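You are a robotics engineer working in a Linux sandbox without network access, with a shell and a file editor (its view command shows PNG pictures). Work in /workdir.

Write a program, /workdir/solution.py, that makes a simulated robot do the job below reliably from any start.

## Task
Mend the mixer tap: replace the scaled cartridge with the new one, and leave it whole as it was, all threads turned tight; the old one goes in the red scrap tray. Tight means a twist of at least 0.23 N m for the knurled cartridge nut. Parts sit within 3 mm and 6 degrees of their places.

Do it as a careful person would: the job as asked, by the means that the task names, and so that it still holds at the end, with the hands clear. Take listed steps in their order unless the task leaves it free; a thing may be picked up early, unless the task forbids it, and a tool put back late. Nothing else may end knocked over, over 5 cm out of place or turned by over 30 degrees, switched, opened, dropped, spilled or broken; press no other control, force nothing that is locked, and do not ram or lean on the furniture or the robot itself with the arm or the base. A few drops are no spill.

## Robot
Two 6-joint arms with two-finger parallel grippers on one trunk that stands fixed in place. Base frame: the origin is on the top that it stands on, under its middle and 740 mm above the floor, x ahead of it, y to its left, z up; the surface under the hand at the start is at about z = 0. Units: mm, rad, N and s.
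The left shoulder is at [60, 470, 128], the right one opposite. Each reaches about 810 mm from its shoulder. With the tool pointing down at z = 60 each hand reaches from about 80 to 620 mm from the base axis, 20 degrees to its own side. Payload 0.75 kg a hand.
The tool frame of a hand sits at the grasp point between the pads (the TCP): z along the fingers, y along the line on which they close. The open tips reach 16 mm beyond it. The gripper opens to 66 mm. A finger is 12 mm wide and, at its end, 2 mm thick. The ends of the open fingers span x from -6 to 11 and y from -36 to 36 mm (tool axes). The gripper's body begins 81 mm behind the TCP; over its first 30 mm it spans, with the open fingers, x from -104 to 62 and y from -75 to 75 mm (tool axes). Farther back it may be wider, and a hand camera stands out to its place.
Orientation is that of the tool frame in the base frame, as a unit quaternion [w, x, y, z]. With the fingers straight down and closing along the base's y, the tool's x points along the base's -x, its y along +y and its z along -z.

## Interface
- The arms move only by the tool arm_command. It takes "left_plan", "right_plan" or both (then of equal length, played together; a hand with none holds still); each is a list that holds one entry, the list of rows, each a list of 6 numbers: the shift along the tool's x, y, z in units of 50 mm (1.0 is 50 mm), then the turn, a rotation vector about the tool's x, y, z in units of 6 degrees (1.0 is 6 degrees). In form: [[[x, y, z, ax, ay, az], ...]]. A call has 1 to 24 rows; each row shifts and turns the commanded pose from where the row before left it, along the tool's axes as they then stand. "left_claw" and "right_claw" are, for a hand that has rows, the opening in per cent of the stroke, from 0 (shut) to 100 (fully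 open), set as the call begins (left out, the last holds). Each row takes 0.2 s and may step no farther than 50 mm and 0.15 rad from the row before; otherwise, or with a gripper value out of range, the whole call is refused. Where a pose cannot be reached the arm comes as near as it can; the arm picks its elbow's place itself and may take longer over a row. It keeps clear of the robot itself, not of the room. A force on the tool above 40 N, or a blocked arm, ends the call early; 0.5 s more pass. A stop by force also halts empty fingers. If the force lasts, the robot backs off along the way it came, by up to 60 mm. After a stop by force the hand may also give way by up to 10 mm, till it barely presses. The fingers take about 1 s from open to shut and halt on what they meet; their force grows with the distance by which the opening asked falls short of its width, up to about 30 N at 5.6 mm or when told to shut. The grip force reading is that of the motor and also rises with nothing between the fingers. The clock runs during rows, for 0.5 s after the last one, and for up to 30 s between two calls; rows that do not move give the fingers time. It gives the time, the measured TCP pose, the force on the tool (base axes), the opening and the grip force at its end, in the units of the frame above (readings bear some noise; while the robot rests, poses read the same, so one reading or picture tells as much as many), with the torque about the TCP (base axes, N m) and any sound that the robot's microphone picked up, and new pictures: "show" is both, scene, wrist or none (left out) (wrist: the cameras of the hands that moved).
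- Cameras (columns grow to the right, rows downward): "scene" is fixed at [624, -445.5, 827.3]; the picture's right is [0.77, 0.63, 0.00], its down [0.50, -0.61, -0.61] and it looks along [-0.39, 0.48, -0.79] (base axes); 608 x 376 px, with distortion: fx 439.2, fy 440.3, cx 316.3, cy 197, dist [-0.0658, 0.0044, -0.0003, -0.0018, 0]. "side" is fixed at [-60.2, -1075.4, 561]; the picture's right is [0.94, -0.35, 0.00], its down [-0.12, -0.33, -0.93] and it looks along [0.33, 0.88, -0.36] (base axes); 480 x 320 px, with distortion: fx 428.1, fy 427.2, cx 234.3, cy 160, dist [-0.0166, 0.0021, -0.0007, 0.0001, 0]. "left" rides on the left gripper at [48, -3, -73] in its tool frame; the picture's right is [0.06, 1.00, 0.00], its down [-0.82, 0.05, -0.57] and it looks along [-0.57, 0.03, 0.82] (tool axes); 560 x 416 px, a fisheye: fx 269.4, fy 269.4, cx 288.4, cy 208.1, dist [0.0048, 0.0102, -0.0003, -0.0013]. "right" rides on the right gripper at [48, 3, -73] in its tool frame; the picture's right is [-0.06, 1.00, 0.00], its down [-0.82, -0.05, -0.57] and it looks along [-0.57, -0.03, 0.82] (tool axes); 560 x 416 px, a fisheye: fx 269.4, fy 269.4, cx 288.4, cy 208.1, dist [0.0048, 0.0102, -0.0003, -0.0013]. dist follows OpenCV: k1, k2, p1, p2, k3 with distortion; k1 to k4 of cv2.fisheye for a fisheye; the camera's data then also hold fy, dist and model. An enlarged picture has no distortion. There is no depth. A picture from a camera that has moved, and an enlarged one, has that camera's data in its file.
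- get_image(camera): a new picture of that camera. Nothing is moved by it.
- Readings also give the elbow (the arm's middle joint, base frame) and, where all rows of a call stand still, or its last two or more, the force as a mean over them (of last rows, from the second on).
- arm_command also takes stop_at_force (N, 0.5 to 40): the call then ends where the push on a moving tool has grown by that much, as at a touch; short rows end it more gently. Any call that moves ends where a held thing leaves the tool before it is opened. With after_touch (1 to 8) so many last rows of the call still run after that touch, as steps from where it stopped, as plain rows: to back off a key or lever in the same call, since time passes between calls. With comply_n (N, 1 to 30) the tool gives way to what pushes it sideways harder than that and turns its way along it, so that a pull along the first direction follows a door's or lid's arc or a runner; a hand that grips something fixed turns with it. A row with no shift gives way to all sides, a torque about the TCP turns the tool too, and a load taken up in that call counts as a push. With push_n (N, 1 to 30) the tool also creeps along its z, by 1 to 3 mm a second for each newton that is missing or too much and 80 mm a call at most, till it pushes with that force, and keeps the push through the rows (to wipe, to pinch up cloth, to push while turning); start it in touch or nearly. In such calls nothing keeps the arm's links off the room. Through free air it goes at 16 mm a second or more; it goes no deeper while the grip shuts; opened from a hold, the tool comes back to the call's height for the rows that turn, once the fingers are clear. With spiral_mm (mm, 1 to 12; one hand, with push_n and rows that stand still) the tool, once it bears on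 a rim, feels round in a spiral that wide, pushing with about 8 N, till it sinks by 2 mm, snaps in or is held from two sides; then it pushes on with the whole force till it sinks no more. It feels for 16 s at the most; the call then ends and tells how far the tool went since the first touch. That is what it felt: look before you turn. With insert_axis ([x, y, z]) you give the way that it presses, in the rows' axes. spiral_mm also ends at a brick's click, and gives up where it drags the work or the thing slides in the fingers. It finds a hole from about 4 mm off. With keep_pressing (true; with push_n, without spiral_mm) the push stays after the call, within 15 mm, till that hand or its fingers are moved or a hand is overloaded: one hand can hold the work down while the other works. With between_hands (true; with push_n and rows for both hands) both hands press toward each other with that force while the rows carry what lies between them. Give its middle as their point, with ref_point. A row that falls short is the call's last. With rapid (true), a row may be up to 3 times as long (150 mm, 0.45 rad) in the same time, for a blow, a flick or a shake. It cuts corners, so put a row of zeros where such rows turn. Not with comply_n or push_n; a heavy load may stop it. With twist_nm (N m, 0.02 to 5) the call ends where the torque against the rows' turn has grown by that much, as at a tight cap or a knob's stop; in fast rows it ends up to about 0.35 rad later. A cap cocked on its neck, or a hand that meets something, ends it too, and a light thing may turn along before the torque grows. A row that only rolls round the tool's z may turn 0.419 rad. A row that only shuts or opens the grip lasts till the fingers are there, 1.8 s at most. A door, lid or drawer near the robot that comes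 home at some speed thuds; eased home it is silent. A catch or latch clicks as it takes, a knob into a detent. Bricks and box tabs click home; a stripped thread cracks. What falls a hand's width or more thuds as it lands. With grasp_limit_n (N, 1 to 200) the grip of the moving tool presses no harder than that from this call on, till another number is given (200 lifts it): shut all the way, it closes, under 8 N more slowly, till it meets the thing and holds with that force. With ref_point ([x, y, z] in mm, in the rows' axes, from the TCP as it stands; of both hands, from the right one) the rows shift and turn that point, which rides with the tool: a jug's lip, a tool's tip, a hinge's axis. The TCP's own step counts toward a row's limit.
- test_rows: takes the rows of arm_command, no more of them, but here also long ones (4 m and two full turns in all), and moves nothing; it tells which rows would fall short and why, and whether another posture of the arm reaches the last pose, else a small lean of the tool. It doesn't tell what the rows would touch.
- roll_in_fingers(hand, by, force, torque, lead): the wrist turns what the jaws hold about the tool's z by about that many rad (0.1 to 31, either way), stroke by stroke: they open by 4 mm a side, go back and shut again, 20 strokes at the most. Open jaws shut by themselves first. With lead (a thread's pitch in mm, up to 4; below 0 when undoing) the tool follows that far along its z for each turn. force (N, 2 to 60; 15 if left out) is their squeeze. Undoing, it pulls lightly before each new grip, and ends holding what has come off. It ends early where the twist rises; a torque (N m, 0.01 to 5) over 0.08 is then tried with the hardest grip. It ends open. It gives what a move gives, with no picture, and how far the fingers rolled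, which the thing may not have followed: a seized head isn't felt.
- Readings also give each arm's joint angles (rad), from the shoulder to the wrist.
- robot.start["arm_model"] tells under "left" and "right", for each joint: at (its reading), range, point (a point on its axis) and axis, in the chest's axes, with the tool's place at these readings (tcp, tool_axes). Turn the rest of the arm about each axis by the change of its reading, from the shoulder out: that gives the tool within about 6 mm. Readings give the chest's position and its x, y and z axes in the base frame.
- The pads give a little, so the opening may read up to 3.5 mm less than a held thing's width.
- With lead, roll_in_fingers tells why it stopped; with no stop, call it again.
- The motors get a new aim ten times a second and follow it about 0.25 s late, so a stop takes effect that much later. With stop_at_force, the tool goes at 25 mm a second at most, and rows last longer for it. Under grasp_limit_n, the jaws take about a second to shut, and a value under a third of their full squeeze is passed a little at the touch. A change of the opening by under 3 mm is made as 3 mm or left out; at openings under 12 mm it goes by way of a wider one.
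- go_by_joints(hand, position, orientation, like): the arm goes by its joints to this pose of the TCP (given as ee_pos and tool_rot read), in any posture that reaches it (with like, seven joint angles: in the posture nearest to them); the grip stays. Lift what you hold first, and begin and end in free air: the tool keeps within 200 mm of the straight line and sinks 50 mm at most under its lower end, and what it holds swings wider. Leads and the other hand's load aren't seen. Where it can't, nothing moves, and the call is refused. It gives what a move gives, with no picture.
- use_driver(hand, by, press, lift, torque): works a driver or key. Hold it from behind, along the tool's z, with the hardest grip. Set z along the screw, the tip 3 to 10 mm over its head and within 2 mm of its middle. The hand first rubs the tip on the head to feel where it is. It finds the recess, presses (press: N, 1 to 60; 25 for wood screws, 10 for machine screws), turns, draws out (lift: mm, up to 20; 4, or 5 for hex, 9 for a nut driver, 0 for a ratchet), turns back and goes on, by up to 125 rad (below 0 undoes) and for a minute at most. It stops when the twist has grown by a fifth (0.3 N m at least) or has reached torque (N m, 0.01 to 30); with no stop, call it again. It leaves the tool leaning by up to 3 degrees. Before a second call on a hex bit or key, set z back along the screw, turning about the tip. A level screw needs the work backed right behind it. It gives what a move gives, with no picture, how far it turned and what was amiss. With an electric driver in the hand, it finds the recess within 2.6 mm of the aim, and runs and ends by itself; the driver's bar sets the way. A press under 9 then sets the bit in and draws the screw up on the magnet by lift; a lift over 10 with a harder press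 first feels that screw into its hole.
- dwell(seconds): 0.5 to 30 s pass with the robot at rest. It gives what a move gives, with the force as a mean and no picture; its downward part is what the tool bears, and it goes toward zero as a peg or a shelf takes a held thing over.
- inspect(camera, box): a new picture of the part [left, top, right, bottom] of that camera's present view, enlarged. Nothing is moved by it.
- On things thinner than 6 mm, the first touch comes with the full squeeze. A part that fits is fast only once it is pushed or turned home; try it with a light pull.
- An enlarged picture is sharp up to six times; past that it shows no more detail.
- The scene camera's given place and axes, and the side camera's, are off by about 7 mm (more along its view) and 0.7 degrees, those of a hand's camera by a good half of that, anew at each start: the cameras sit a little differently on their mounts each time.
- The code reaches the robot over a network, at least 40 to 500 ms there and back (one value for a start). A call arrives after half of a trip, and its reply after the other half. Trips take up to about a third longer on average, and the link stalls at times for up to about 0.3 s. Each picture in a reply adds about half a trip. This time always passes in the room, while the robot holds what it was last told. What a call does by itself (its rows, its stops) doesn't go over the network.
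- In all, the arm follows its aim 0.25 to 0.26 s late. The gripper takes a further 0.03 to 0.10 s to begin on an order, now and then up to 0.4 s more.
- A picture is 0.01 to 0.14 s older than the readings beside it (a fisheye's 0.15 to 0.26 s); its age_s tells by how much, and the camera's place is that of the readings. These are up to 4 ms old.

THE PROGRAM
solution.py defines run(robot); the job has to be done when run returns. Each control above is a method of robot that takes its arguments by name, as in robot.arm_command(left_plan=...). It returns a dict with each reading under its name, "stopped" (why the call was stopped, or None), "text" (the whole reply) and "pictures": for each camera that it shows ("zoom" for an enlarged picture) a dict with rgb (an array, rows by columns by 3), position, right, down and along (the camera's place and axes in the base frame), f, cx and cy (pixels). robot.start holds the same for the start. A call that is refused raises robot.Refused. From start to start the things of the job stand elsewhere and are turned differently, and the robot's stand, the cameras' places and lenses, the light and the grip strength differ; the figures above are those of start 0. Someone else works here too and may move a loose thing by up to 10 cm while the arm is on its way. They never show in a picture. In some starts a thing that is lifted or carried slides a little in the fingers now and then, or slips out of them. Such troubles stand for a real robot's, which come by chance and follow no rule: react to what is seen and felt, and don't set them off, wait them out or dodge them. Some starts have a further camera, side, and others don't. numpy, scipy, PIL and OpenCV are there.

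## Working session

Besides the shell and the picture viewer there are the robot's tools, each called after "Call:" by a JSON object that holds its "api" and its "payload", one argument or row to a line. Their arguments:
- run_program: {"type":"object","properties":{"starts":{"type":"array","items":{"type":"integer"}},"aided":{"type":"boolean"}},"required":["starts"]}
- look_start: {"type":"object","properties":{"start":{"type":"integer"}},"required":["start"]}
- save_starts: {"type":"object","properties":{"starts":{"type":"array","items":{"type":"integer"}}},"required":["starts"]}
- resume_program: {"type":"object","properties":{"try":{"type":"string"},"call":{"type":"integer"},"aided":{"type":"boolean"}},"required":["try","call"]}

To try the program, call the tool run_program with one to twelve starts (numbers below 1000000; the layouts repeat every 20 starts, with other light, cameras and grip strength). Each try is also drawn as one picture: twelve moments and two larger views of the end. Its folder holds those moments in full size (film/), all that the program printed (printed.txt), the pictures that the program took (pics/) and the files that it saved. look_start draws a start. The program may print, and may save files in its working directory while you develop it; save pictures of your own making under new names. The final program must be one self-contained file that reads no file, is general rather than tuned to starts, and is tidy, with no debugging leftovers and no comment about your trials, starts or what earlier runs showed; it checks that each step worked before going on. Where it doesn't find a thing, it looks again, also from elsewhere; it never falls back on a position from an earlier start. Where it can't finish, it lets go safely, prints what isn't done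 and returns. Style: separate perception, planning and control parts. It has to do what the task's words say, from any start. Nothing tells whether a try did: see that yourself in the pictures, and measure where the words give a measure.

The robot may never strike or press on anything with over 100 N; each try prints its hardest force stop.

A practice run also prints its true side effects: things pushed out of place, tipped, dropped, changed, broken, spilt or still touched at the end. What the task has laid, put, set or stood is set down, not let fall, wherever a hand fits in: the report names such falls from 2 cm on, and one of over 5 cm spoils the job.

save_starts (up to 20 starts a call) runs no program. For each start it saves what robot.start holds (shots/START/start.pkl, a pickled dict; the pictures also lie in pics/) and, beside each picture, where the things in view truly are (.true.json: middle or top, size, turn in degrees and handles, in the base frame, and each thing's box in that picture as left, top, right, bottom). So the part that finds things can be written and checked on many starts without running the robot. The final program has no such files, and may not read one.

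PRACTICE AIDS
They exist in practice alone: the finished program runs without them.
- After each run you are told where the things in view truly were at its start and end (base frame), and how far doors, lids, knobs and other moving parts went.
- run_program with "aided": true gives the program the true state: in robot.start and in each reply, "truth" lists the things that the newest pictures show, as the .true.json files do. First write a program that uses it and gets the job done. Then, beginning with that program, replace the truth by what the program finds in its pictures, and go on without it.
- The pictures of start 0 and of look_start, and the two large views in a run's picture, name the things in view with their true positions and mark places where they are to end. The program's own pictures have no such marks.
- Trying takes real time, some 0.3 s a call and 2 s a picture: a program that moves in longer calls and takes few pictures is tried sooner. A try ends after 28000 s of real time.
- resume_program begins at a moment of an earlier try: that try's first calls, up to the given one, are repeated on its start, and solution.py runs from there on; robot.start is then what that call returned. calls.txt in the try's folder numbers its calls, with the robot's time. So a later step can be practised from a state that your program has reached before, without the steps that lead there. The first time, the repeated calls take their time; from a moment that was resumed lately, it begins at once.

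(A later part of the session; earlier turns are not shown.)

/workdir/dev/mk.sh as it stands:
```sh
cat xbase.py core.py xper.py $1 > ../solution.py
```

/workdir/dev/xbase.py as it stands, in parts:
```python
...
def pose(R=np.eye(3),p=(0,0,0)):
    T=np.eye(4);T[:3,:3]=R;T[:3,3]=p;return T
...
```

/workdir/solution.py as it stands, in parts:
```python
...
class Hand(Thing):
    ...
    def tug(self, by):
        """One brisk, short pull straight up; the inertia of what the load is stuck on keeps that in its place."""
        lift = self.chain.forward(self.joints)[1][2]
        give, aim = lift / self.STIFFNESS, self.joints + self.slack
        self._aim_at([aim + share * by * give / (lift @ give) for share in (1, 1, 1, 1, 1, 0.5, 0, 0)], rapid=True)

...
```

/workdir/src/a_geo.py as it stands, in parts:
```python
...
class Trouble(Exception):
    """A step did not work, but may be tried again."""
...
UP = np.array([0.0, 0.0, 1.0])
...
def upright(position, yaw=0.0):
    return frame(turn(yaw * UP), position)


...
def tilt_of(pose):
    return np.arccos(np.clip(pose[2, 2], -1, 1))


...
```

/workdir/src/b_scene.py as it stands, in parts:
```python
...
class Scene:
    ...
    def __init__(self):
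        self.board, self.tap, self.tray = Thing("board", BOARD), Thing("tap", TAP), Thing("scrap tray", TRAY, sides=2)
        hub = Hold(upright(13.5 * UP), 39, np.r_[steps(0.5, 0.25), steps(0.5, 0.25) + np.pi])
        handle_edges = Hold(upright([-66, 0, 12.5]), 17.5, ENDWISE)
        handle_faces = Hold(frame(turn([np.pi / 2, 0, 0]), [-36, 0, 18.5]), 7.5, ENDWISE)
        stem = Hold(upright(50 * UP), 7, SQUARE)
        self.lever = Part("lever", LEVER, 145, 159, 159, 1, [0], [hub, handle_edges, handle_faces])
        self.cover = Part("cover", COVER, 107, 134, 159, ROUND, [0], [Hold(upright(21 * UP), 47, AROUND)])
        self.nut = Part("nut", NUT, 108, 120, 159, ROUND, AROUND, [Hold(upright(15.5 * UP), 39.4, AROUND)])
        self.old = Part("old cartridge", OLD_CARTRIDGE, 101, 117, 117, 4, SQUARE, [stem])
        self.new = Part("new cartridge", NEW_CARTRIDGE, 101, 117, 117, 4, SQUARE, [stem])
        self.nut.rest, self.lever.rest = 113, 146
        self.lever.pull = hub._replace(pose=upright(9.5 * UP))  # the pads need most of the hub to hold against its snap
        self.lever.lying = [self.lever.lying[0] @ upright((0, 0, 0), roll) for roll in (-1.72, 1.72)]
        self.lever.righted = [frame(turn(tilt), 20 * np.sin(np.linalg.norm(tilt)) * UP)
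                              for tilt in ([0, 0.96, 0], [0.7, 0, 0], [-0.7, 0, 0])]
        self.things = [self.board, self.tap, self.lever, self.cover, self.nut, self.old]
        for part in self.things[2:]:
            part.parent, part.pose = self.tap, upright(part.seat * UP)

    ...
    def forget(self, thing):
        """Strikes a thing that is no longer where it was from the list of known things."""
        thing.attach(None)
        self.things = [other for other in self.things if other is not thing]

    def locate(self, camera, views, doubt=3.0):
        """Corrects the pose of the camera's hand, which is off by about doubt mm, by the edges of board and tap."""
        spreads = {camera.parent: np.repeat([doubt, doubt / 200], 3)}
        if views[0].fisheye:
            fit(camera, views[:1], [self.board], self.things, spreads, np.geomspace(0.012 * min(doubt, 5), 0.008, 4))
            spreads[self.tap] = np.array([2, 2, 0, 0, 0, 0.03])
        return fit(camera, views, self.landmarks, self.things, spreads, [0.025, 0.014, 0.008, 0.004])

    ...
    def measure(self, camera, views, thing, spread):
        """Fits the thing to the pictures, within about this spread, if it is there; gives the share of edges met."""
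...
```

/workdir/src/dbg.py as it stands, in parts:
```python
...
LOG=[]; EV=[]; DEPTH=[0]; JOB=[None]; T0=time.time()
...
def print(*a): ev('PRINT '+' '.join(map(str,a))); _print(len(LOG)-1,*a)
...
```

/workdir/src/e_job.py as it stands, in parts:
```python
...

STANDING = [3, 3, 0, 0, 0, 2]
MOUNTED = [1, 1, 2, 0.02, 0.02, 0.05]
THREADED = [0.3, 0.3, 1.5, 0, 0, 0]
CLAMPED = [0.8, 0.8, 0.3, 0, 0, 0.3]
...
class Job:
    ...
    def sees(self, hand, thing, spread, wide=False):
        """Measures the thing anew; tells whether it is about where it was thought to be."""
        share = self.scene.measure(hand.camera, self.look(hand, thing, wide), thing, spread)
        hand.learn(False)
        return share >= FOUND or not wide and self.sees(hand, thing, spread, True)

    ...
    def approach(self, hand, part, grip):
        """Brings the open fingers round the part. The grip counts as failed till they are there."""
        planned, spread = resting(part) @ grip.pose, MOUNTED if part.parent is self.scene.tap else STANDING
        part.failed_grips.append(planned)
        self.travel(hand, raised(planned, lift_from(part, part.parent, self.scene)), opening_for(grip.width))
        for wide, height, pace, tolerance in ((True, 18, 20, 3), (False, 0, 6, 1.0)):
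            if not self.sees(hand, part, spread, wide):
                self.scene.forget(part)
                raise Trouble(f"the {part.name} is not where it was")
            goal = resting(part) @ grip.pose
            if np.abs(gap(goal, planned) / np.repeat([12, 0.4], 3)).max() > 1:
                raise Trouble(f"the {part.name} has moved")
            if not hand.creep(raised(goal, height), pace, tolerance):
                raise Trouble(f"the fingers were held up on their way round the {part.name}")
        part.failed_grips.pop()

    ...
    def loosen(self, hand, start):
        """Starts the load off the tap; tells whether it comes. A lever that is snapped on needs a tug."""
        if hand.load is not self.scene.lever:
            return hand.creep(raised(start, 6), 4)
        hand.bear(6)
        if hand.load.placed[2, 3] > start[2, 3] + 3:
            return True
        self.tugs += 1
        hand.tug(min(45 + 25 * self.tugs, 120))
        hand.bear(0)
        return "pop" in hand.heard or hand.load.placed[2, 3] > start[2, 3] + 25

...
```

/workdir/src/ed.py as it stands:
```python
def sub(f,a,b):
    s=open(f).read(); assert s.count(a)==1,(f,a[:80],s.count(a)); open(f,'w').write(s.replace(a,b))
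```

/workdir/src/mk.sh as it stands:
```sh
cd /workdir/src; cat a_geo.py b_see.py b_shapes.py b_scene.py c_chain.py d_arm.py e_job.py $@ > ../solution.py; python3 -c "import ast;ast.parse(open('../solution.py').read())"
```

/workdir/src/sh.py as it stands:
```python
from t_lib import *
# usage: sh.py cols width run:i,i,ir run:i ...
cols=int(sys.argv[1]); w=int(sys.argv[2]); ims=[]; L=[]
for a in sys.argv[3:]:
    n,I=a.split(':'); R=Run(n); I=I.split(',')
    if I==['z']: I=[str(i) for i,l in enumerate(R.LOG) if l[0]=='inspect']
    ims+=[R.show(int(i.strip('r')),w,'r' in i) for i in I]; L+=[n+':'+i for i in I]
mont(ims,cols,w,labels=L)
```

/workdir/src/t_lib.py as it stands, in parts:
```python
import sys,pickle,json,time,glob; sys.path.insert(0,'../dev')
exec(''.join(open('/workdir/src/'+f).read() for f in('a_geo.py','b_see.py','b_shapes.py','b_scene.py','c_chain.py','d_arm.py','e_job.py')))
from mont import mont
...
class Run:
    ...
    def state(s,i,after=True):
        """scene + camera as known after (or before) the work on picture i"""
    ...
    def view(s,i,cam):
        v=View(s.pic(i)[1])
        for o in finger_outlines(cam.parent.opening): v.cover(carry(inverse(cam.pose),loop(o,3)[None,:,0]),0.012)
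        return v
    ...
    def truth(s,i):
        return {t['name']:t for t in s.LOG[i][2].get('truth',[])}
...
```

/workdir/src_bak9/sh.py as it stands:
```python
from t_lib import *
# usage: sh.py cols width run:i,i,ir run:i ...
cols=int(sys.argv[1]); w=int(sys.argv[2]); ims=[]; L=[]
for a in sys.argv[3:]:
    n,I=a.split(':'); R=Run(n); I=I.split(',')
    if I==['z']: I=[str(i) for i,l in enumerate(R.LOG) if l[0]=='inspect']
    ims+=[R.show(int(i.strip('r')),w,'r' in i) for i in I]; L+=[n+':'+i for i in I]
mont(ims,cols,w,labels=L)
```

```bash
cd /workdir/src && d=../runs/074_start226; awk '$1>=56 && $1<=84 || $1>=468 && $1<=560' $d/trace.txt | grep -E "lever|PRINT|travel" | grep -v "^[0-9]* *\(move\|pick\|seek\|stand_up\)" | grep -v "measure lever 0\.[0-3]" | tr -s ' ' | sed 's/ miss.*//; s/ d\[.*//' | cut -c1-110 | head -70; python - <<'E'
from t_lib import *
R=Run('74_226')
for i in (84,475,490,515,537,560):
    j=max(k for k in range(i+1) if R.LOG[k][2].get('truth')); t=R.truth(j).get('mixer lever'); print(j,t and {k:t[k] for k in t if k in('middle','turn','size','turned')})
E
sed -n '/def measure/,/^class \|^# ---/p' b_scene.py | head -110
```

```text
59 travel(left hand,[ -0.3 -0.2 215. ])
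62 measure lever 0.43 [ 0. -0.6 152. ] y-1 t11.5
66 travel(right hand,[ 0. -0.6 215. ])
69 measure lever 0.42 [ 0.3 -0.8 152. ] y-0 t11.5
72 recognise(camera,lever) [ -6. 165. 25.] False
73 recognise(camera,lever) [-54. 72. 25.] False
74 recognise(camera,lever) [ 84. 162. 25.] False
75 recognise(camera,lever) [ 0.2 -42.6 60. ] False
80 travel(left hand,[ 5.2 -8.7 200. ],66)
83 measure lever 0.52 [ -43.5 -117.3 9. ] y-148 t0.0
83 measure lever 0.40 [-21.8 -79. 29. ] y-167 t90.0
83 measure lever 0.54 [ -52.3 -101.3 29. ] y-161 t90.0
83 measure lever 0.40 [ -6.1 -117.1 29. ] y-141 t90.0
83 measure lever 0.66 [ 18. -56.4 29. ] y46 t90.0
83 measure lever 0.66 [ 36.4 -73.9 31. ] y0 t180.0
83 measure lever 0.49 [ 36.4 -77.1 31. ] y0 t180.0
83 recognise(camera,lever) [ 3. -87. 25.] True
84 travel(left hand,[ 0.4 -3.7 201.3],66)
468 approach(right hand,lever,w8 z[ 0.5 -0.9 -0. ])
472 travel(right hand,[ -1. -94.5 87.7],32.5)
475 PRINT Trouble: the lever is not where it was
479 travel(right hand,[ 9.6 -69.7 200. ],66)
482 measure lever 0.54 [ -46.3 -123.8 9. ] y-145 t0.0
482 measure lever 0.51 [ -46.1 -121.8 9. ] y-147 t0.0
482 measure lever 0.56 [ -46.4 -123.8 9. ] y-145 t0.0
482 measure lever 0.57 [ -52.1 -116.9 29. ] y-154 t90.0
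482 measure lever 0.56 [ -51.2 -118.8 29. ] y-153 t90.0
482 measure lever 0.52 [ -6.9 -77.8 29. ] y43 t90.0
482 measure lever 0.53 [ -23.5 -142.9 29. ] y-137 t90.0
482 measure lever 0.65 [ -45.5 -123.9 31. ] y-90 t180.0
482 measure lever 0.65 [ -45.6 -123.9 31. ] y0 t180.0
482 measure lever 0.55 [ -46.3 -124.8 31. ] y-45 t180.0
482 recognise(camera,lever) [ -15. -102. 25.] True
482 approach(left hand,lever,w39 z[ 0.2 -0.1 1. ])
487 travel(left hand,[ -45.8 -124.4 82. ],64)
490 measure lever 0.48 [ -45.5 -123.9 31. ] y-90 t180.0
490 PRINT Trouble: the lever is not where it was
496 travel(right hand,[ -45.5 -123.9 200. ],66)
499 measure lever 0.54 [ -44.8 -123.2 9. ] y-144 t0.0
499 measure lever 0.54 [ -44.8 -123.2 9. ] y-144 t0.0
499 measure lever 0.55 [ -45.7 -123.3 9. ] y-145 t0.0
499 measure lever 0.49 [ -42.4 -117.1 29. ] y-150 t90.0
499 measure lever 0.45 [ -39.6 -101. 29. ] y-162 t90.0
499 measure lever 0.66 [-13.4 -84.5 29. ] y44 t90.0
499 measure lever 0.70 [ -45.7 -123.5 31. ] y0 t180.0
499 measure lever 0.50 [ -45.7 -123.5 31. ] y63 t180.0
499 measure lever 0.51 [ -45.7 -123.6 31. ] y0 t180.0
499 recognise(camera,lever) [ -45. -132. 25.] True
499 approach(left hand,lever,w39 z[ 0.1 -0.1 1. ])
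504 travel(left hand,[ -46.3 -124.9 81.9],64)
507 measure lever 0.50 [ -46.1 -125.3 31. ] y0 t180.0
512 measure lever 0.48 [ -46.1 -125.3 31. ] y0 t180.0
515 measure lever 0.50 [ -46.1 -125.3 31. ] y0 t180.0
515 PRINT Trouble: the lever is not where it was
526 travel(right hand,[ -46.1 -125.3 200. ],66)
529 measure lever 0.62 [ -44.7 -123.4 9. ] y-144 t0.0
529 measure lever 0.57 [ -45.7 -123.2 9. ] y-145 t0.0
529 measure lever 0.62 [ -44.7 -123.3 9. ] y-144 t0.0
529 measure lever 0.65 [-21.1 -90.2 29. ] y-152 t90.0
529 measure lever 0.54 [-21.1 -88.2 29. ] y-156 t90.0
529 measure lever 0.43 [ -40.6 -102. 29. ] y-162 t90.0
529 measure lever 0.46 [-15.9 -86.1 29. ] y41 t90.0
529 measure lever 0.76 [ -45.7 -123.3 31. ] y0 t180.0
529 measure lever 0.76 [ -45.7 -123.4 31. ] y0 t180.0
529 measure lever 0.75 [ -45.1 -123.7 31. ] y-90 t180.0
529 recognise(camera,lever) [ -6. -75. 25.] True
529 approach(left hand,lever,w39 z[ 0.2 -0.1 1. ])
534 travel(left hand,[ -46. -123.8 82. ],64)
537 measure lever 0.49 [ -45.7 -123.3 31. ] y0 t180.0
537 PRINT Trouble: the lever is not where it was
84 {'size': [40.0, 98.0, 22.0]}
475 {'size': [40.0, 98.0, 22.0]}
490 {'size': [40.0, 98.0, 22.0]}
515 {'size': [40.0, 98.0, 22.0]}
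537 {'size': [40.0, 98.0, 22.0]}
560 {'size': [40.0, 98.0, 22.0]}
    def measure(self, camera, views, thing, spread):
        """Fits the thing to the pictures, within about this spread, if it is there; gives the share of edges met."""
        erect = abs(thing.pose[2, 2]) > 0.8
        hand, spread = camera.parent, np.minimum(spread, [np.inf] * 5 + [1.25 / thing.sides if erect else 0.1])
        before, mm = (hand.pose, thing.pose), 1 / np.linalg.norm(thing.placed[:3, 3] - camera.placed[:3, 3])
        shifts = grid(*(steps(2.5 * doubt, 1) for doubt in spread[:3]))
        search(camera, views[-1], thing, self.things, thing, shifts, 0.8 * mm, 140)
        if spread[5] > 0.2:
            fit(camera, views, [thing], self.things, {thing: spread * [1, 1, 1, 1, 1, 0]}, np.array([2, 1]) * mm)
        search(camera, views[-1], thing, self.things, thing, grid(about_z=steps(2.5 * spread[5], 0.02)), 0.6 * mm, 400)
        if not erect and thing.sides == 4 and thing.parent is None:
            rolls = np.outer(steps(np.pi / 4, 0.1), np.r_[0, 0, 0, thing.pose[:3, 2]])
            search(camera, views[-1], thing, self.things, thing, rolls, 0.6 * mm, 400)
        targets = list(dict.fromkeys([thing] + self.landmarks))
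        spreads = {hand: np.repeat([1, 0.004], 3), thing: spread}
        share, count = fit(camera, views, targets, self.things, spreads, np.array([2.5, 1.5, 1, 0.6, 0.5]) * mm)[thing]
        share *= min(1, count / 40)
        if share < FOUND:
            hand.pose, thing.pose = before
        return share

    def best_of(self, camera, views, thing, poses, spread, least=FOUND):
        """Measures the thing starting from each of the poses and keeps the best result; tells whether it was found."""
        hand, tries = camera.parent, [(least, camera.parent.pose, thing.pose)]
        for thing.pose in poses:
            hand.pose = tries[0][1]
            tries.append((self.measure(camera, views, thing, spread), hand.pose, thing.pose))
        share, hand.pose, thing.pose = max(tries, key=lambda entry: entry[0])
        return share > least

    def likely_places(self, camera, view, thing):
        """The places on and round the board where the picture shows something like the thing, the likeliest first."""
        xs, ys = steps(240, 3), steps(420, 3)
        points = grid(xs, ys, 25)[:, :3]
        pixels, eye = view.project(carry(inverse(camera.placed), points)), camera.placed[:3, 3]
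        free = view.shows(pixels) & (np.linalg.norm(points - eye, axis=1) < 480)
        for other in self.things:
            inward = inverse(other.placed)
            free &= ~other.shape.hides(carry(inward, points), carry(inward, eye), 5)
        ground = eye + (points - eye) * (eye[2] - BOARD_TOP) / (eye[2] - 25)
        beyond = np.maximum(np.abs(ground[:, 0] + 10) - 140, np.abs(ground[:, 1]) - 330)
        regions = [(beyond < -8, 1.0), ((beyond > 8) & (ground[:, 0] < 140), 0.3)]
        if self.tray in self.things:
            off_tray = (np.abs(carry(inverse(self.tray.pose), points)[:, :2]) - (42, 55)).max(1)
            regions = [(region & (off_tray > 12), weight) for region, weight in regions] + [(off_tray < -4, 0.5)]
        colours, oddness = view.sample(pixels).reshape(len(xs), len(ys), 3), 0
        for region, weight in regions:
            mask = np.float32(region & free).reshape(len(xs), len(ys), 1)
            usual = cv2.blur(colours * mask, (45, 45)) / (cv2.blur(mask, (45, 45))[..., None] + 1e-6)
            oddness = oddness + weight * mask[..., 0] * thing.shape.tint(colours, usual).clip(0)
        aside = np.linalg.norm(carry(inverse(camera.parent.pose), points)[:, :2], axis=1)
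        oddness, places = cv2.GaussianBlur(oddness, (0, 0), 3).ravel() / (1 + (aside / 150) ** 2), []
        while len(places) < 3 and oddness.max() > 1.5:
            places.append(points[oddness.argmax()])
            oddness[np.linalg.norm(points - places[-1], axis=1) < 50] = 0
        ledge = carry(self.tap.pose, [0, np.copysign(42, eye[1] - self.tap.pose[1, 3]), BLOCK_TOP + 16])
        return places + [ledge] * bool(thing.pose[2, 3] > BLOCK_TOP - 5 and np.linalg.norm(ledge - eye) < 300)

    def recognise(self, camera, view, thing, place):
        """Tells whether the thing is near the place, and if so takes note of how it stands or lies."""
        before, mm = thing.pose, 1 / np.linalg.norm(place - camera.placed[:3, 3])
        foot, poses = np.r_[place[:2], self.floor(place)], []
        for other in self.things:
            known = [rectangle(*box[:4], height) for box in other.shape.boxes[:2] for height in box[4:]]
            for edge in known * (other is self.tap) + [edge for edge, _ in visible_edges(other, camera, self.things)]:
                view.cover(carry(inverse(camera.placed) @ other.placed, edge), 5 * mm)
        self.things = self.things + [thing]
        for stance in thing.stances if isinstance(thing, Part) else [np.eye(4)]:
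            stance = nudged(stance, np.r_[-carry(stance, thing.shape.middle)[:2], 0, 0, 0, 0])
            yaws = steps(np.pi / (thing.sides if abs(stance[2, 2]) > 0.8 else 1), 0.1)
            poses += self.sweep(camera, view, thing, [upright(foot, yaw) @ stance for yaw in yaws], 44, mm)[:3]
        poses = [pose for pose in poses if self.has_room(thing, pose)]
        if self.best_of(camera, [view], thing, poses, [2, 2, 0, 0, 0, 2], FOUND + 0.1):
            return True
        self.forget(thing)
        thing.pose = before
        return False
```

```bash
cd /workdir/src && python sh.py 3 430 74_226:83,482,490,515r,515,537 | tail -1; python - <<'E'
from t_lib import *
R=Run('74_226')
for i in (84,490,537): 
    j=max(k for k in range(i+1) if R.LOG[k][2].get('truth')); print(j,R.truth(j).get('mixer lever'))
E
awk '$1>=540 && $1<=640' ../runs/074_start226/trace.txt | grep -E "approach|recognise|measure lever 0\.[4-9]" | tr -s ' ' | sed 's/ d\[.*//' | cut -c1-90 | tail -22
```

```text
84 {'name': 'mixer lever', 'centre': [298.0, -77.0, 25.0], 'size': [40.0, 98.0, 22.0], 'yaw': -55.0, 'tilt': 173, 'foot_top_z': [8.0, 42.0]}
490 {'name': 'mixer lever', 'centre': [298.0, -76.0, 25.0], 'size': [40.0, 98.0, 22.0], 'yaw': -54.0, 'tilt': 173, 'foot_top_z': [8.0, 42.0]}
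537 {'name': 'mixer lever', 'centre': [298.0, -76.0, 25.0], 'size': [40.0, 98.0, 22.0], 'yaw': -54.0, 'tilt': 173, 'foot_top_z': [8.0, 42.0]}
588 measure lever 0.77 [-40.7 199.2 31. ] y-90 t180.0
588 approach(left hand,lever,w18 z[0.6 0. 0.8])
594 measure lever 0.72 [-41.3 200.1 31. ] y0 t180.0
598 measure lever 0.69 [-40.8 200.3 31. ] y0 t180.0
618 measure lever 0.45 [-45.2 197.8 76.2] y27 t58.5
618 measure lever 0.47 [-52.6 194.5 73.7] y28 t65.6
618 measure lever 0.59 [-68.7 188.5 64.1] y28 t73.4
618 measure lever 0.42 [-67.7 187.4 71.6] y29 t79.9
618 measure lever 0.44 [-75.3 183.7 72.1] y29 t87.0
618 measure lever 0.44 [-82.7 179.9 73.7] y30 t94.2
634 measure lever 0.89 [-28.9 203.1 9. ] y27 t0.0
634 measure lever 0.89 [-28.9 203.1 9. ] y27 t0.0
634 measure lever 0.89 [-28.9 203.1 9. ] y27 t0.0
634 measure lever 0.50 [-37.3 219.8 29. ] y30 t90.0
634 measure lever 0.46 [-37.5 222. 29. ] y36 t90.0
634 measure lever 0.44 [-31.4 221.5 29. ] y24 t90.0
634 measure lever 0.61 [-26.3 203.1 31. ] y90 t180.0
634 measure lever 0.49 [-23.3 200.3 31. ] y0 t180.0
634 measure lever 0.55 [-29.1 203.2 31. ] y0 t180.0
634 recognise(camera,lever) [-54. 201. 25.] True
634 approach(left hand,lever,w39 z[ 0.1 -0.1 -1. ])
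638 measure lever 0.85 [-29.1 202.3 9. ] y27 t0.0
```

View /workdir/v/a.png

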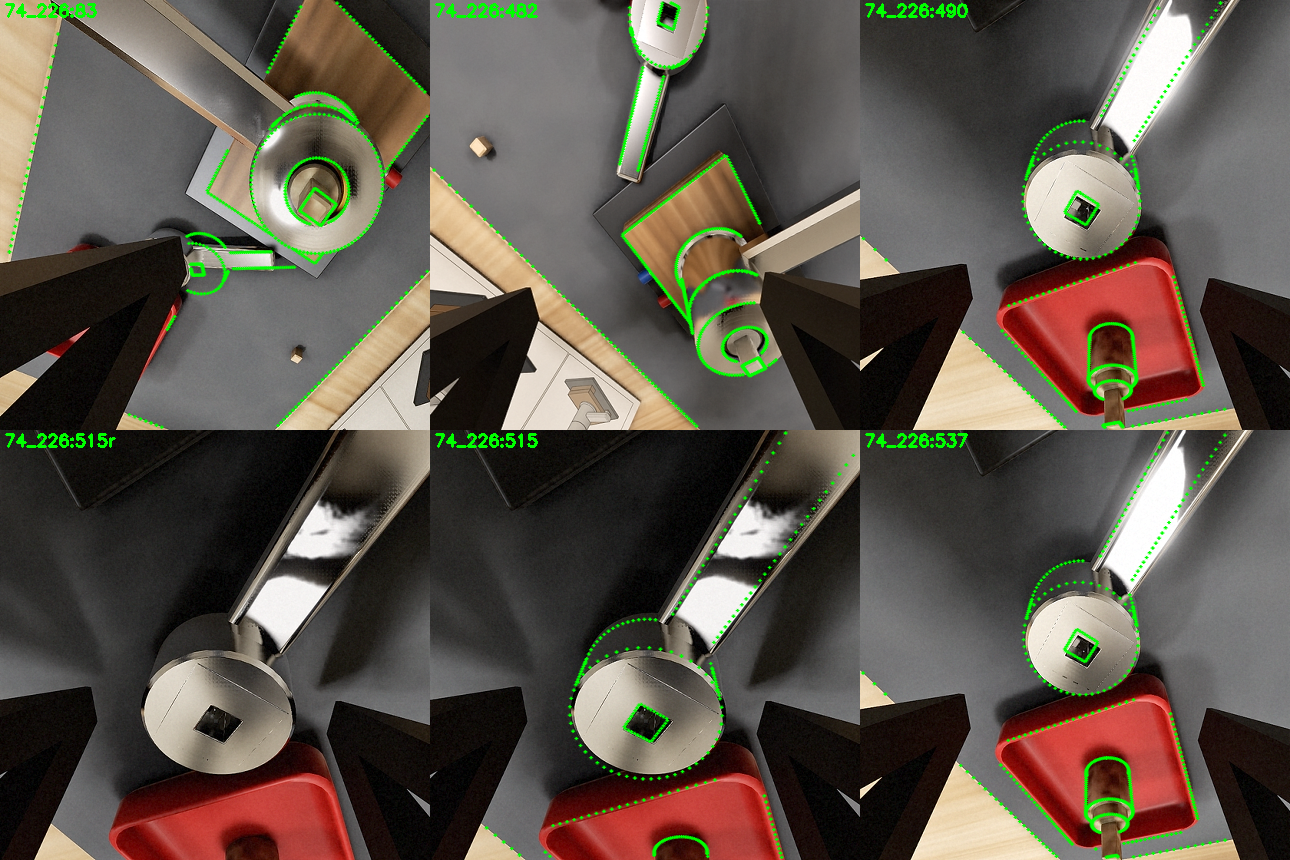

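```bash
cd /workdir/src && cat > t46.py <<'E'
from t_lib import *
R=Run('74_226')
for i in (475,490,507,512,515,537,594,598):
    out=[]
    for sp in (STANDING,[3,3,1.5,0.06,0.06,2],[3,3,2,0.1,0.1,2]):
        sc,cam=R.state(i,after=False); L=sc.lever
        views=([R.view(i-1,cam)] if R.LOG[i-1][0]=='get_image' else [])+[R.view(i,cam)]
        sc.locate(cam,views,1.5)
        s=sc.measure(cam,views,L,sp); out.append('%.2f t%.0f z%.0f'%(s,57.3*tilt_of(L.pose),L.pose[2,3]))
    print(i,out)
E
python t46.py
```

```text
475 ['0.32 t90 z29', '0.38 t90 z29', '0.38 t90 z29']
490 ['0.50 t180 z31', '0.67 t172 z30', '0.70 t172 z30']
507 ['0.51 t180 z31', '0.56 t173 z27', '0.57 t173 z27']
512 ['0.48 t180 z31', '0.62 t174 z29', '0.62 t174 z29']
515 ['0.49 t180 z31', '0.63 t174 z29', '0.63 t174 z29']
537 ['0.51 t180 z31', '0.69 t171 z30', '0.62 t172 z28']
594 ['0.71 t180 z31', '0.75 t179 z29', '0.76 t179 z29']
598 ['0.69 t180 z31', '0.73 t179 z30', '0.73 t179 z30']
```

```bash
cd /workdir/src && python - <<'E'
from ed import sub
sub('e_job.py','''STANDING = [3, 3, 0, 0, 0, 2]
''','''STANDING = [3, 3, 0, 0, 0, 2]
PROPPED = [3, 3, 1.5, 0.06, 0.06, 2]
''')
sub('e_job.py','''            if not self.sees(hand, part, spread, wide):
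                self.scene.forget(part)
                raise Trouble(f"the {part.name} is not where it was")''','''            if not self.sees(hand, part, spread, wide) and (part.stands or not self.sees(hand, part, PROPPED, True)):
                self.scene.forget(part)
                raise Trouble(f"the {part.name} is not where it was")''')
sub('b_scene.py','pose=upright(9.5 * UP))  # the pads need most of the hub to hold against its snap','pose=upright(10 * UP))  # the pads need most of the hub to hold against its snap')
E
awk 'length>120' a_geo.py b_*.py c_chain.py d_arm.py e_job.py; python - <<'E'
from t_lib import *
for n in (221,224,226,227,228,231):
    R=Run('74_%d'%n); last=0
    for i,(name,k,r,st) in enumerate(R.LOG):
        l=[l for l in r.get('text','').split('\n') if l.startswith('stops so')]
        c=int(l[0].split()[3].strip(',')) if l else last
        if c>last:
            last=c; s='left' if 'left_plan' in k else 'right'
            print(n,i,'rapid' if k.get('rapid') else '',r[s+'_contact_force'],(r['stopped'] or '')[:70],'|',[e[1].strip()[:60] for e in R.EV if i-1<=e[0]<=i+1][-2:])
E
```

```text
221 69 rapid [2.7, -2.9, 3.3] stopped in row 3 (left hand): the force on the tool passed its limit a | ['tug(70) [  7.6  -9.1 185.9]', 'bear(0) [  7.5  -9.1 185.7] F1']
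224 41 rapid [1.4, -2.4, 3.0] stopped in row 3 (left hand): the force on the tool passed its limit a | ['tug(70) [  9.   -8.4 191.2]', 'bear(0) [  8.1  -8.8 190.8] F3']
226 53 rapid [0.4, 0.6, 2.6] stopped in row 3 (left hand): the force on the tool passed its limit a | ['PRINT Trouble: the lever slipped out of the fingers', 'recover()']
227 49 rapid [2.7, -3.2, -5.7] stopped in row 3 (left hand): the force on the tool passed its limit a | ['bear(0) [  9.6  -2.7 165.6] F-13', 'creep [  8.6  -2.3 145.6] True: 0.0/-0/0.0[F-13]']
227 69 rapid [0.2, 0.7, 1.5] stopped in row 3 (left hand): the force on the tool passed its limit a | ['tug(95) [ 23.  -10.2 189.5]', 'bear(0) [ 22.9  -9.7 188.2] F3']
227 555  [-7.6, 11.8, -5.4] stopped in row 2 (left hand): the force on the tool passed its limit a | ['bear(-20) [ 17.   -2.5 183.5] F-5', 'bear(0) [ 16.9  -2.3 183.6] F-6']
228 72 rapid [3.3, -4.8, 3.6] stopped in row 3 (left hand): the force on the tool passed its limit a | ['tug(70) [  8.9  -9.1 186.1]', 'bear(0) [  8.   -8.7 183.8] F3']
231 45 rapid [0.5, -2.5, 2.3] stopped in row 3 (left hand): the force on the tool passed its limit a | ['tug(70) [  3.7  -8.  184.8]', 'bear(0) [  3.6  -7.9 184.5] F3']
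```

```bash
cd /workdir/src && python - <<'E'
from ed import sub
sub('e_job.py','hand.tug(min(45 + 25 * self.tugs, 120))','hand.tug(min(30 + 30 * self.tugs, 120))')
E
sh mk.sh && cd .. && cp solution.py final_v10.py && rm -rf src_bak10 && cp -r src src_bak10 && md5sum solution.py && diff final_v9.py final_v10.py
```

```text
342b645ef3e3041750a62665c01c838b  solution.py
471,472c471,472
<     stands on its foot; width is that of the last one used. lying and inverted are the stances in which it may land,
<     righted those in which to let it go so that it stands.
---
>     stands on its foot, and pull while it sits on the tap; width is that of the last one used. lying and inverted are
>     the stances in which it may land, righted those in which to let it go so that it stands.
478c478
<         self.holds, self.width, self.laid, self.failed_grips = holds, holds[0].width, False, []
---
>         self.holds, self.pull, self.width, self.laid, self.failed_grips = holds, holds[0], holds[0].width, False, []
509a510
>         self.lever.pull = hub._replace(pose=upright(10 * UP))  # the pads need most of the hub to hold against its snap
793c794
< def grips_on(part, pose):
---
> def grips_on(scene, part, pose):
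795c796,797
<     holds, leans = (part.holds[:1], LEANS) if pose[2, 2] > 0.7 else (part.holds, ALL_LEANS)
---
>     from_above = part.pull if part.parent is scene.tap else part.holds[0]
>     holds, leans = ([from_above], LEANS) if pose[2, 2] > 0.7 else (part.holds, ALL_LEANS)
846c848
<     for hand, grip in itertools.product(hands, grips_on(part, pose)):
---
>     for hand, grip in itertools.product(hands, grips_on(scene, part, pose)):
1056c1058
<     def _aim_at(self, aims, opening=None, **options):
---
>     def _aim_at(self, aims, **options):
1060c1062
<         stopped = self.run([np.r_[move[:3, 3], turn_of(move[:3, :3])] for move in moves], opening, **options)
---
>         stopped = self.run([np.r_[move[:3, 3], turn_of(move[:3, :3])] for move in moves], **options)
1078c1080
<     def follow(self, path, opening=None):
---
>     def follow(self, path):
1086c1088
<             stopped = self._aim_at(aims, opening)
---
>             stopped = self._aim_at(aims)
1142a1145
> PROPPED = [3, 3, 1.5, 0.06, 0.06, 2]
1279c1282,1284
<         stopped = hand.follow(plan_path(self.scene, hand, goal), opening)
---
>         if opening and abs(opening - hand.opening) > 3:
>             hand.set_fingers(opening)
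>         stopped = hand.follow(plan_path(self.scene, hand, goal))
1298c1303
<             if not self.sees(hand, part, spread, wide):
---
>             if not self.sees(hand, part, spread, wide) and (part.stands or not self.sees(hand, part, PROPPED, True)):
1343c1348
<         hand.tug(min(25 + 25 * self.tugs, 120))
---
>         hand.tug(min(30 + 30 * self.tugs, 120))
1588c1593
<         for again in range(6):
---
>         for again in range(8):
```

Call:
{"api": "run_program", "payload": {
  "starts": [233,234,235,236,237,238,239,240,241,242,243,244]
}}

```text
start 233: the program ran to its end; ended at 845 s after 549 calls; force stops 0; side effects: none; picture: runs/075_start233/film.png
truly, at the start (base frame, mm): new cartridge middle [410.0, 56.0, 38.0], turned 136.0 degrees; cartridge cover middle [320.0, 30.0, 124.0], turned -90.0 degrees; mixer lever middle [291.0, 30.0, 156.0], turned -90.0 degrees; mixer scrap top [255.0, -175.0, 13.0], turned -90.0 degrees; basin mixer tap middle [292.0, 30.0, 63.0], turned -90.0 degrees; red scrap tray middle [255.0, -175.0, 20.0], turned -90.0 degrees; grey work board middle [310.0, 30.0, 11.0], turned -90.0 degrees; tap leaflet middle [581.0, 38.0, 133.0], turned -90.0 degrees
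truly, at the end (base frame, mm): new cartridge middle [320.0, 32.0, 130.0], turned 0.0 degrees; cartridge cover middle [320.0, 31.0, 124.0], turned -87.0 degrees; mixer lever middle [291.0, 31.0, 156.0], turned -91.0 degrees; scaled cartridge middle [256.0, -174.0, 42.0], turned -150.0 degrees; mixer scrap top [255.0, -174.0, 13.0], turned -90.0 degrees; red scrap tray middle [255.0, -174.0, 20.0], turned -90.0 degrees
Trouble: the lever slipped out of the fingers
The tap is mended.

start 234: the program ran to its end; ended at 1398 s after 681 calls; force stops 0; side effects: none; picture: runs/075_start234/film.png
truly, at the start (base frame, mm): new cartridge middle [196.0, 178.0, 38.0], turned -100.0 degrees; cartridge cover middle [220.0, -20.0, 124.0], turned -90.0 degrees; mixer lever middle [191.0, -20.0, 156.0], turned -90.0 degrees; mixer scrap top [155.0, -225.0, 13.0], turned -90.0 degrees; basin mixer tap middle [192.0, -20.0, 63.0], turned -90.0 degrees; tap leaflet middle [481.0, 21.0, 133.0], turned -91.0 degrees; grey work board middle [210.0, -20.0, 11.0], turned -90.0 degrees; red scrap tray middle [155.0, -225.0, 20.0], turned -90.0 degrees
truly, at the end (base frame, mm): new cartridge middle [221.0, -22.0, 130.0], turned 180.0 degrees; cartridge cover middle [220.0, -22.0, 124.0], turned -91.0 degrees; mixer lever middle [191.0, -21.0, 156.0], turned -90.0 degrees; scaled cartridge middle [154.0, -228.0, 42.0], turned -91.0 degrees; mixer scrap top [155.0, -226.0, 13.0], turned -90.0 degrees; red scrap tray middle [155.0, -226.0, 20.0], turned -90.0 degrees; tap leaflet middle [481.0, 21.0, 133.0], turned -91.0 degrees
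Trouble: the nut slipped out of the fingers
Trouble: a call was refused: row 1 steps farther than a row can; nothing moved
Trouble: a call was refused: row 1 steps farther than a row can; nothing moved
Trouble: the fingers were held up on their way round the nut
Trouble: the fingers were held up on their way round the nut
Trouble: the lever is not where it was
The tap is mended.

start 235: the program ran to its end; ended at 920 s after 562 calls; force stops 1, the hardest at 40 N; side effects: none; picture: runs/075_start235/film.png
truly, at the start (base frame, mm): new cartridge middle [415.0, -1.0, 38.0], turned 121.0 degrees; cartridge cover middle [320.0, 30.0, 124.0], turned -90.0 degrees; mixer lever middle [291.0, 30.0, 156.0], turned -90.0 degrees; mixer scrap top [255.0, -175.0, 13.0], turned -90.0 degrees; basin mixer tap middle [292.0, 30.0, 63.0], turned -90.0 degrees; red scrap tray middle [255.0, -175.0, 20.0], turned -90.0 degrees; grey work board middle [310.0, 30.0, 11.0], turned -90.0 degrees; tap leaflet middle [585.0, 49.0, 133.0], turned -92.0 degrees
truly, at the end (base frame, mm): new cartridge middle [323.0, 32.0, 130.0], turned 91.0 degrees; cartridge cover middle [322.0, 32.0, 124.0], turned -90.0 degrees; mixer lever middle [293.0, 32.0, 156.0], turned -89.0 degrees; scaled cartridge middle [253.0, -169.0, 42.0], turned -152.0 degrees; mixer scrap top [255.0, -174.0, 13.0], turned -90.0 degrees; red scrap tray middle [255.0, -174.0, 20.0], turned -90.0 degrees
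The tap is mended.

start 236: the program ran to its end; ended at 872 s after 542 calls; force stops 0; side effects: none; picture: runs/075_start236/film.png
truly, at the start (base frame, mm): new cartridge middle [317.0, 202.0, 38.0], turned -78.0 degrees; cartridge cover middle [320.0, 30.0, 124.0], turned -90.0 degrees; mixer lever middle [291.0, 30.0, 156.0], turned -90.0 degrees; mixer scrap top [255.0, -175.0, 13.0], turned -90.0 degrees; red scrap tray middle [255.0, -175.0, 20.0], turned -90.0 degrees; basin mixer tap middle [292.0, 30.0, 63.0], turned -90.0 degrees; grey work board middle [310.0, 30.0, 11.0], turned -90.0 degrees; tap leaflet middle [591.0, 32.0, 133.0], turned -90.0 degrees
truly, at the end (base frame, mm): cartridge cover middle [320.0, 31.0, 124.0], turned -91.0 degrees; mixer lever middle [291.0, 32.0, 156.0], turned -91.0 degrees; scaled cartridge middle [256.0, -176.0, 42.0], turned -119.0 degrees; mixer scrap top [255.0, -175.0, 13.0], turned -90.0 degrees; red scrap tray middle [255.0, -175.0, 20.0], turned -90.0 degrees; basin mixer tap middle [292.0, 31.0, 63.0], turned -90.0 degrees
The tap is mended.

start 237: the program ran to its end; ended at 914 s after 564 calls; force stops 0; side effects: none; picture: runs/075_start237/film.png
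truly, at the start (base frame, mm): new cartridge middle [338.0, 257.0, 38.0], turned 165.0 degrees; cartridge cover middle [320.0, 80.0, 124.0], turned -90.0 degrees; mixer lever middle [291.0, 80.0, 156.0], turned -90.0 degrees; mixer scrap top [255.0, -125.0, 13.0], turned -90.0 degrees; basin mixer tap middle [292.0, 80.0, 63.0], turned -90.0 degrees; grey work board middle [310.0, 80.0, 11.0], turned -90.0 degrees; tap leaflet middle [598.0, 111.0, 133.0], turned -91.0 degrees; red scrap tray middle [255.0, -125.0, 20.0], turned -90.0 degrees
truly, at the end (base frame, mm): new cartridge middle [320.0, 80.0, 130.0], turned 89.0 degrees; cartridge cover middle [320.0, 80.0, 124.0], turned -90.0 degrees; mixer lever middle [291.0, 82.0, 156.0], turned -93.0 degrees; scaled cartridge middle [255.0, -123.0, 42.0], turned -60.0 degrees; mixer scrap top [255.0, -125.0, 13.0], turned -90.0 degrees; basin mixer tap middle [292.0, 81.0, 63.0], turned -91.0 degrees; red scrap tray middle [255.0, -125.0, 20.0], turned -90.0 degrees; tap leaflet middle [598.0, 111.0, 133.0], turned -91.0 degrees; grey work board middle [310.0, 80.0, 11.0], turned -90.0 degrees
Trouble: the lever does not sit in its place
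Trouble: the lever does not come free
The tap is mended.

start 238: the program ran to its end; ended at 874 s after 608 calls; force stops 0; side effects: none; picture: runs/075_start238/film.png
truly, at the start (base frame, mm): new cartridge middle [171.0, 96.0, 38.0], turned 135.0 degrees; cartridge cover middle [220.0, -20.0, 124.0], turned -90.0 degrees; mixer lever middle [191.0, -20.0, 156.0], turned -90.0 degrees; mixer scrap top [155.0, -225.0, 13.0], turned -90.0 degrees; basin mixer tap middle [192.0, -20.0, 63.0], turned -90.0 degrees; red scrap tray middle [155.0, -225.0, 20.0], turned -90.0 degrees; tap leaflet middle [483.0, -51.0, 133.0], turned -90.0 degrees; grey work board middle [210.0, -20.0, 11.0], turned -90.0 degrees
truly, at the end (base frame, mm): new cartridge middle [218.0, -22.0, 130.0], turned 92.0 degrees; cartridge cover middle [218.0, -22.0, 124.0], turned -87.0 degrees; knurled cartridge nut middle [218.0, -22.0, 121.0], turned 157.0 degrees; mixer lever middle [189.0, -23.0, 156.0], turned -88.0 degrees; scaled cartridge middle [156.0, -225.0, 42.0], turned 29.0 degrees; mixer scrap top [155.0, -225.0, 13.0], turned -90.0 degrees; red scrap tray middle [155.0, -225.0, 20.0], turned -90.0 degrees; tap leaflet middle [483.0, -51.0, 133.0], turned -90.0 degrees
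Trouble: the nut slipped out of the fingers
Trouble: the nut slipped out of the fingers
The tap is mended.

start 239: the program ran to its end; ended at 1145 s after 561 calls; force stops 1, the hardest at 40 N; side effects: none; picture: runs/075_start239/film.png
truly, at the start (base frame, mm): new cartridge middle [372.0, 190.0, 38.0], turned 88.0 degrees; cartridge cover middle [370.0, -20.0, 124.0], turned -90.0 degrees; mixer lever middle [341.0, -20.0, 156.0], turned -90.0 degrees; mixer scrap top [305.0, -225.0, 13.0], turned -90.0 degrees; basin mixer tap middle [342.0, -20.0, 63.0], turned -90.0 degrees; red scrap tray middle [305.0, -225.0, 20.0], turned -90.0 degrees; grey work board middle [360.0, -20.0, 11.0], turned -90.0 degrees; tap leaflet middle [633.0, -36.0, 133.0], turned -91.0 degrees
truly, at the end (base frame, mm): new cartridge middle [369.0, -20.0, 130.0], turned 179.0 degrees; cartridge cover middle [369.0, -20.0, 124.0], turned -94.0 degrees; knurled cartridge nut middle [369.0, -20.0, 121.0], turned 107.0 degrees; mixer lever middle [340.0, -20.0, 156.0], turned -90.0 degrees; scaled cartridge middle [304.0, -226.0, 42.0], turned -120.0 degrees; mixer scrap top [305.0, -226.0, 13.0], turned -90.0 degrees; red scrap tray middle [305.0, -226.0, 20.0], turned -90.0 degrees
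The tap is mended.

start 240: the program ran to its end; ended at 946 s after 551 calls; force stops 0; side effects: none; picture: runs/075_start240/film.png
truly, at the start (base frame, mm): new cartridge middle [387.0, 181.0, 38.0], turned 24.0 degrees; cartridge cover middle [370.0, -20.0, 124.0], turned -90.0 degrees; mixer lever middle [341.0, -20.0, 156.0], turned -90.0 degrees; mixer scrap top [305.0, -225.0, 13.0], turned -90.0 degrees; basin mixer tap middle [342.0, -20.0, 63.0], turned -90.0 degrees; red scrap tray middle [305.0, -225.0, 20.0], turned -90.0 degrees; grey work board middle [360.0, -20.0, 11.0], turned -90.0 degrees; tap leaflet middle [639.0, -6.0, 133.0], turned -90.0 degrees
truly, at the end (base frame, mm): new cartridge middle [370.0, -21.0, 130.0], turned -91.0 degrees; cartridge cover middle [371.0, -20.0, 124.0], turned -93.0 degrees; knurled cartridge nut middle [370.0, -20.0, 121.0], turned 25.0 degrees; mixer lever middle [341.0, -20.0, 156.0], turned -90.0 degrees; scaled cartridge middle [303.0, -226.0, 42.0], turned -150.0 degrees; mixer scrap top [305.0, -225.0, 13.0], turned -90.0 degrees; red scrap tray middle [305.0, -225.0, 20.0], turned -90.0 degrees
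Trouble: the lever is not where it was
The tap is mended.

start 241: the program ran to its end; ended at 1099 s after 562 calls; force stops 1, the hardest at 40 N; side effects: none; picture: runs/075_start241/film.png
truly, at the start (base frame, mm): new cartridge middle [359.0, 194.0, 38.0], turned -32.0 degrees; cartridge cover middle [320.0, 30.0, 124.0], turned -90.0 degrees; mixer lever middle [291.0, 30.0, 156.0], turned -90.0 degrees; mixer scrap top [255.0, -175.0, 13.0], turned -90.0 degrees; basin mixer tap middle [292.0, 30.0, 63.0], turned -90.0 degrees; red scrap tray middle [255.0, -175.0, 20.0], turned -90.0 degrees; grey work board middle [310.0, 30.0, 11.0], turned -90.0 degrees; tap leaflet middle [579.0, -10.0, 133.0], turned -90.0 degrees
truly, at the end (base frame, mm): new cartridge middle [321.0, 31.0, 130.0], turned -91.0 degrees; cartridge cover middle [321.0, 31.0, 124.0], turned -98.0 degrees; mixer lever middle [292.0, 31.0, 156.0], turned -91.0 degrees; scaled cartridge middle [255.0, -176.0, 42.0], turned -120.0 degrees; mixer scrap top [255.0, -175.0, 13.0], turned -90.0 degrees; red scrap tray middle [255.0, -175.0, 20.0], turned -90.0 degrees
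Trouble: the nut is not where it was
The tap is mended.

start 242: the program ran to its end; ended at 1006 s after 635 calls; force stops 1, the hardest at 40 N; side effects: none; picture: runs/075_start242/film.png
truly, at the start (base frame, mm): new cartridge middle [357.0, 95.0, 38.0], turned -152.0 degrees; cartridge cover middle [370.0, -20.0, 124.0], turned -90.0 degrees; mixer lever middle [341.0, -20.0, 156.0], turned -90.0 degrees; mixer scrap top [305.0, -225.0, 13.0], turned -90.0 degrees; red scrap tray middle [305.0, -225.0, 20.0], turned -90.0 degrees; basin mixer tap middle [342.0, -20.0, 63.0], turned -90.0 degrees; grey work board middle [360.0, -20.0, 11.0], turned -90.0 degrees; tap leaflet middle [612.0, -2.0, 133.0], turned -90.0 degrees
truly, at the end (base frame, mm): new cartridge middle [372.0, -22.0, 130.0], turned 177.0 degrees; cartridge cover middle [372.0, -22.0, 124.0], turned -92.0 degrees; knurled cartridge nut middle [371.0, -22.0, 121.0], turned 6.0 degrees; mixer lever middle [343.0, -20.0, 156.0], turned -93.0 degrees; scaled cartridge middle [303.0, -224.0, 42.0], turned 150.0 degrees; mixer scrap top [305.0, -225.0, 13.0], turned -90.0 degrees; red scrap tray middle [305.0, -225.0, 20.0], turned -90.0 degrees; basin mixer tap middle [343.0, -21.0, 63.0], turned -92.0 degrees
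Trouble: the nut slipped out of the fingers
The tap is mended.

start 243: the program ran to its end; ended at 948 s after 571 calls; force stops 1, the hardest at 40 N; side effects: none; picture: runs/075_start243/film.png
truly, at the start (base frame, mm): new cartridge middle [301.0, 169.0, 38.0], turned 121.0 degrees; cartridge cover middle [270.0, 30.0, 124.0], turned -90.0 degrees; mixer lever middle [241.0, 30.0, 156.0], turned -90.0 degrees; mixer scrap top [205.0, -175.0, 13.0], turned -90.0 degrees; basin mixer tap middle [242.0, 30.0, 63.0], turned -90.0 degrees; red scrap tray middle [205.0, -175.0, 20.0], turned -90.0 degrees; grey work board middle [260.0, 30.0, 11.0], turned -90.0 degrees; tap leaflet middle [523.0, -12.0, 133.0], turned -89.0 degrees
truly, at the end (base frame, mm): new cartridge middle [271.0, 29.0, 130.0], turned 89.0 degrees; cartridge cover middle [270.0, 29.0, 124.0], turned -92.0 degrees; mixer lever middle [242.0, 30.0, 156.0], turned -90.0 degrees; scaled cartridge middle [205.0, -174.0, 42.0], turned -90.0 degrees; mixer scrap top [205.0, -175.0, 13.0], turned -90.0 degrees; red scrap tray middle [205.0, -175.0, 20.0], turned -90.0 degrees
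Trouble: the nut is not where its thread would have it
Trouble: the new cartridge is not where it was
The tap is mended.

start 244: the program ran to its end; ended at 968 s after 580 calls; force stops 1, the hardest at 40 N; side effects: none; picture: runs/075_start244/film.png
truly, at the start (base frame, mm): new cartridge middle [268.0, 127.0, 38.0], turned -179.0 degrees; cartridge cover middle [270.0, -20.0, 124.0], turned -90.0 degrees; mixer lever middle [241.0, -20.0, 156.0], turned -90.0 degrees; mixer scrap top [205.0, -225.0, 13.0], turned -90.0 degrees; basin mixer tap middle [242.0, -20.0, 63.0], turned -90.0 degrees; grey work board middle [260.0, -20.0, 11.0], turned -90.0 degrees; red scrap tray middle [205.0, -225.0, 20.0], turned -90.0 degrees; tap leaflet middle [515.0, -146.0, 133.0], turned -91.0 degrees
truly, at the end (base frame, mm): new cartridge middle [274.0, -23.0, 130.0], turned 86.0 degrees; cartridge cover middle [274.0, -23.0, 124.0], turned -93.0 degrees; knurled cartridge nut middle [274.0, -23.0, 121.0], turned 110.0 degrees; mixer lever middle [245.0, -21.0, 156.0], turned -95.0 degrees; scaled cartridge middle [204.0, -226.0, 42.0], turned -120.0 degrees; mixer scrap top [205.0, -225.0, 13.0], turned -90.0 degrees; tap leaflet middle [515.0, -146.0, 133.0], turned -91.0 degrees; red scrap tray middle [205.0, -225.0, 20.0], turned -90.0 degrees
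Trouble: the new cartridge does not sit in its place
The tap is mended.
```

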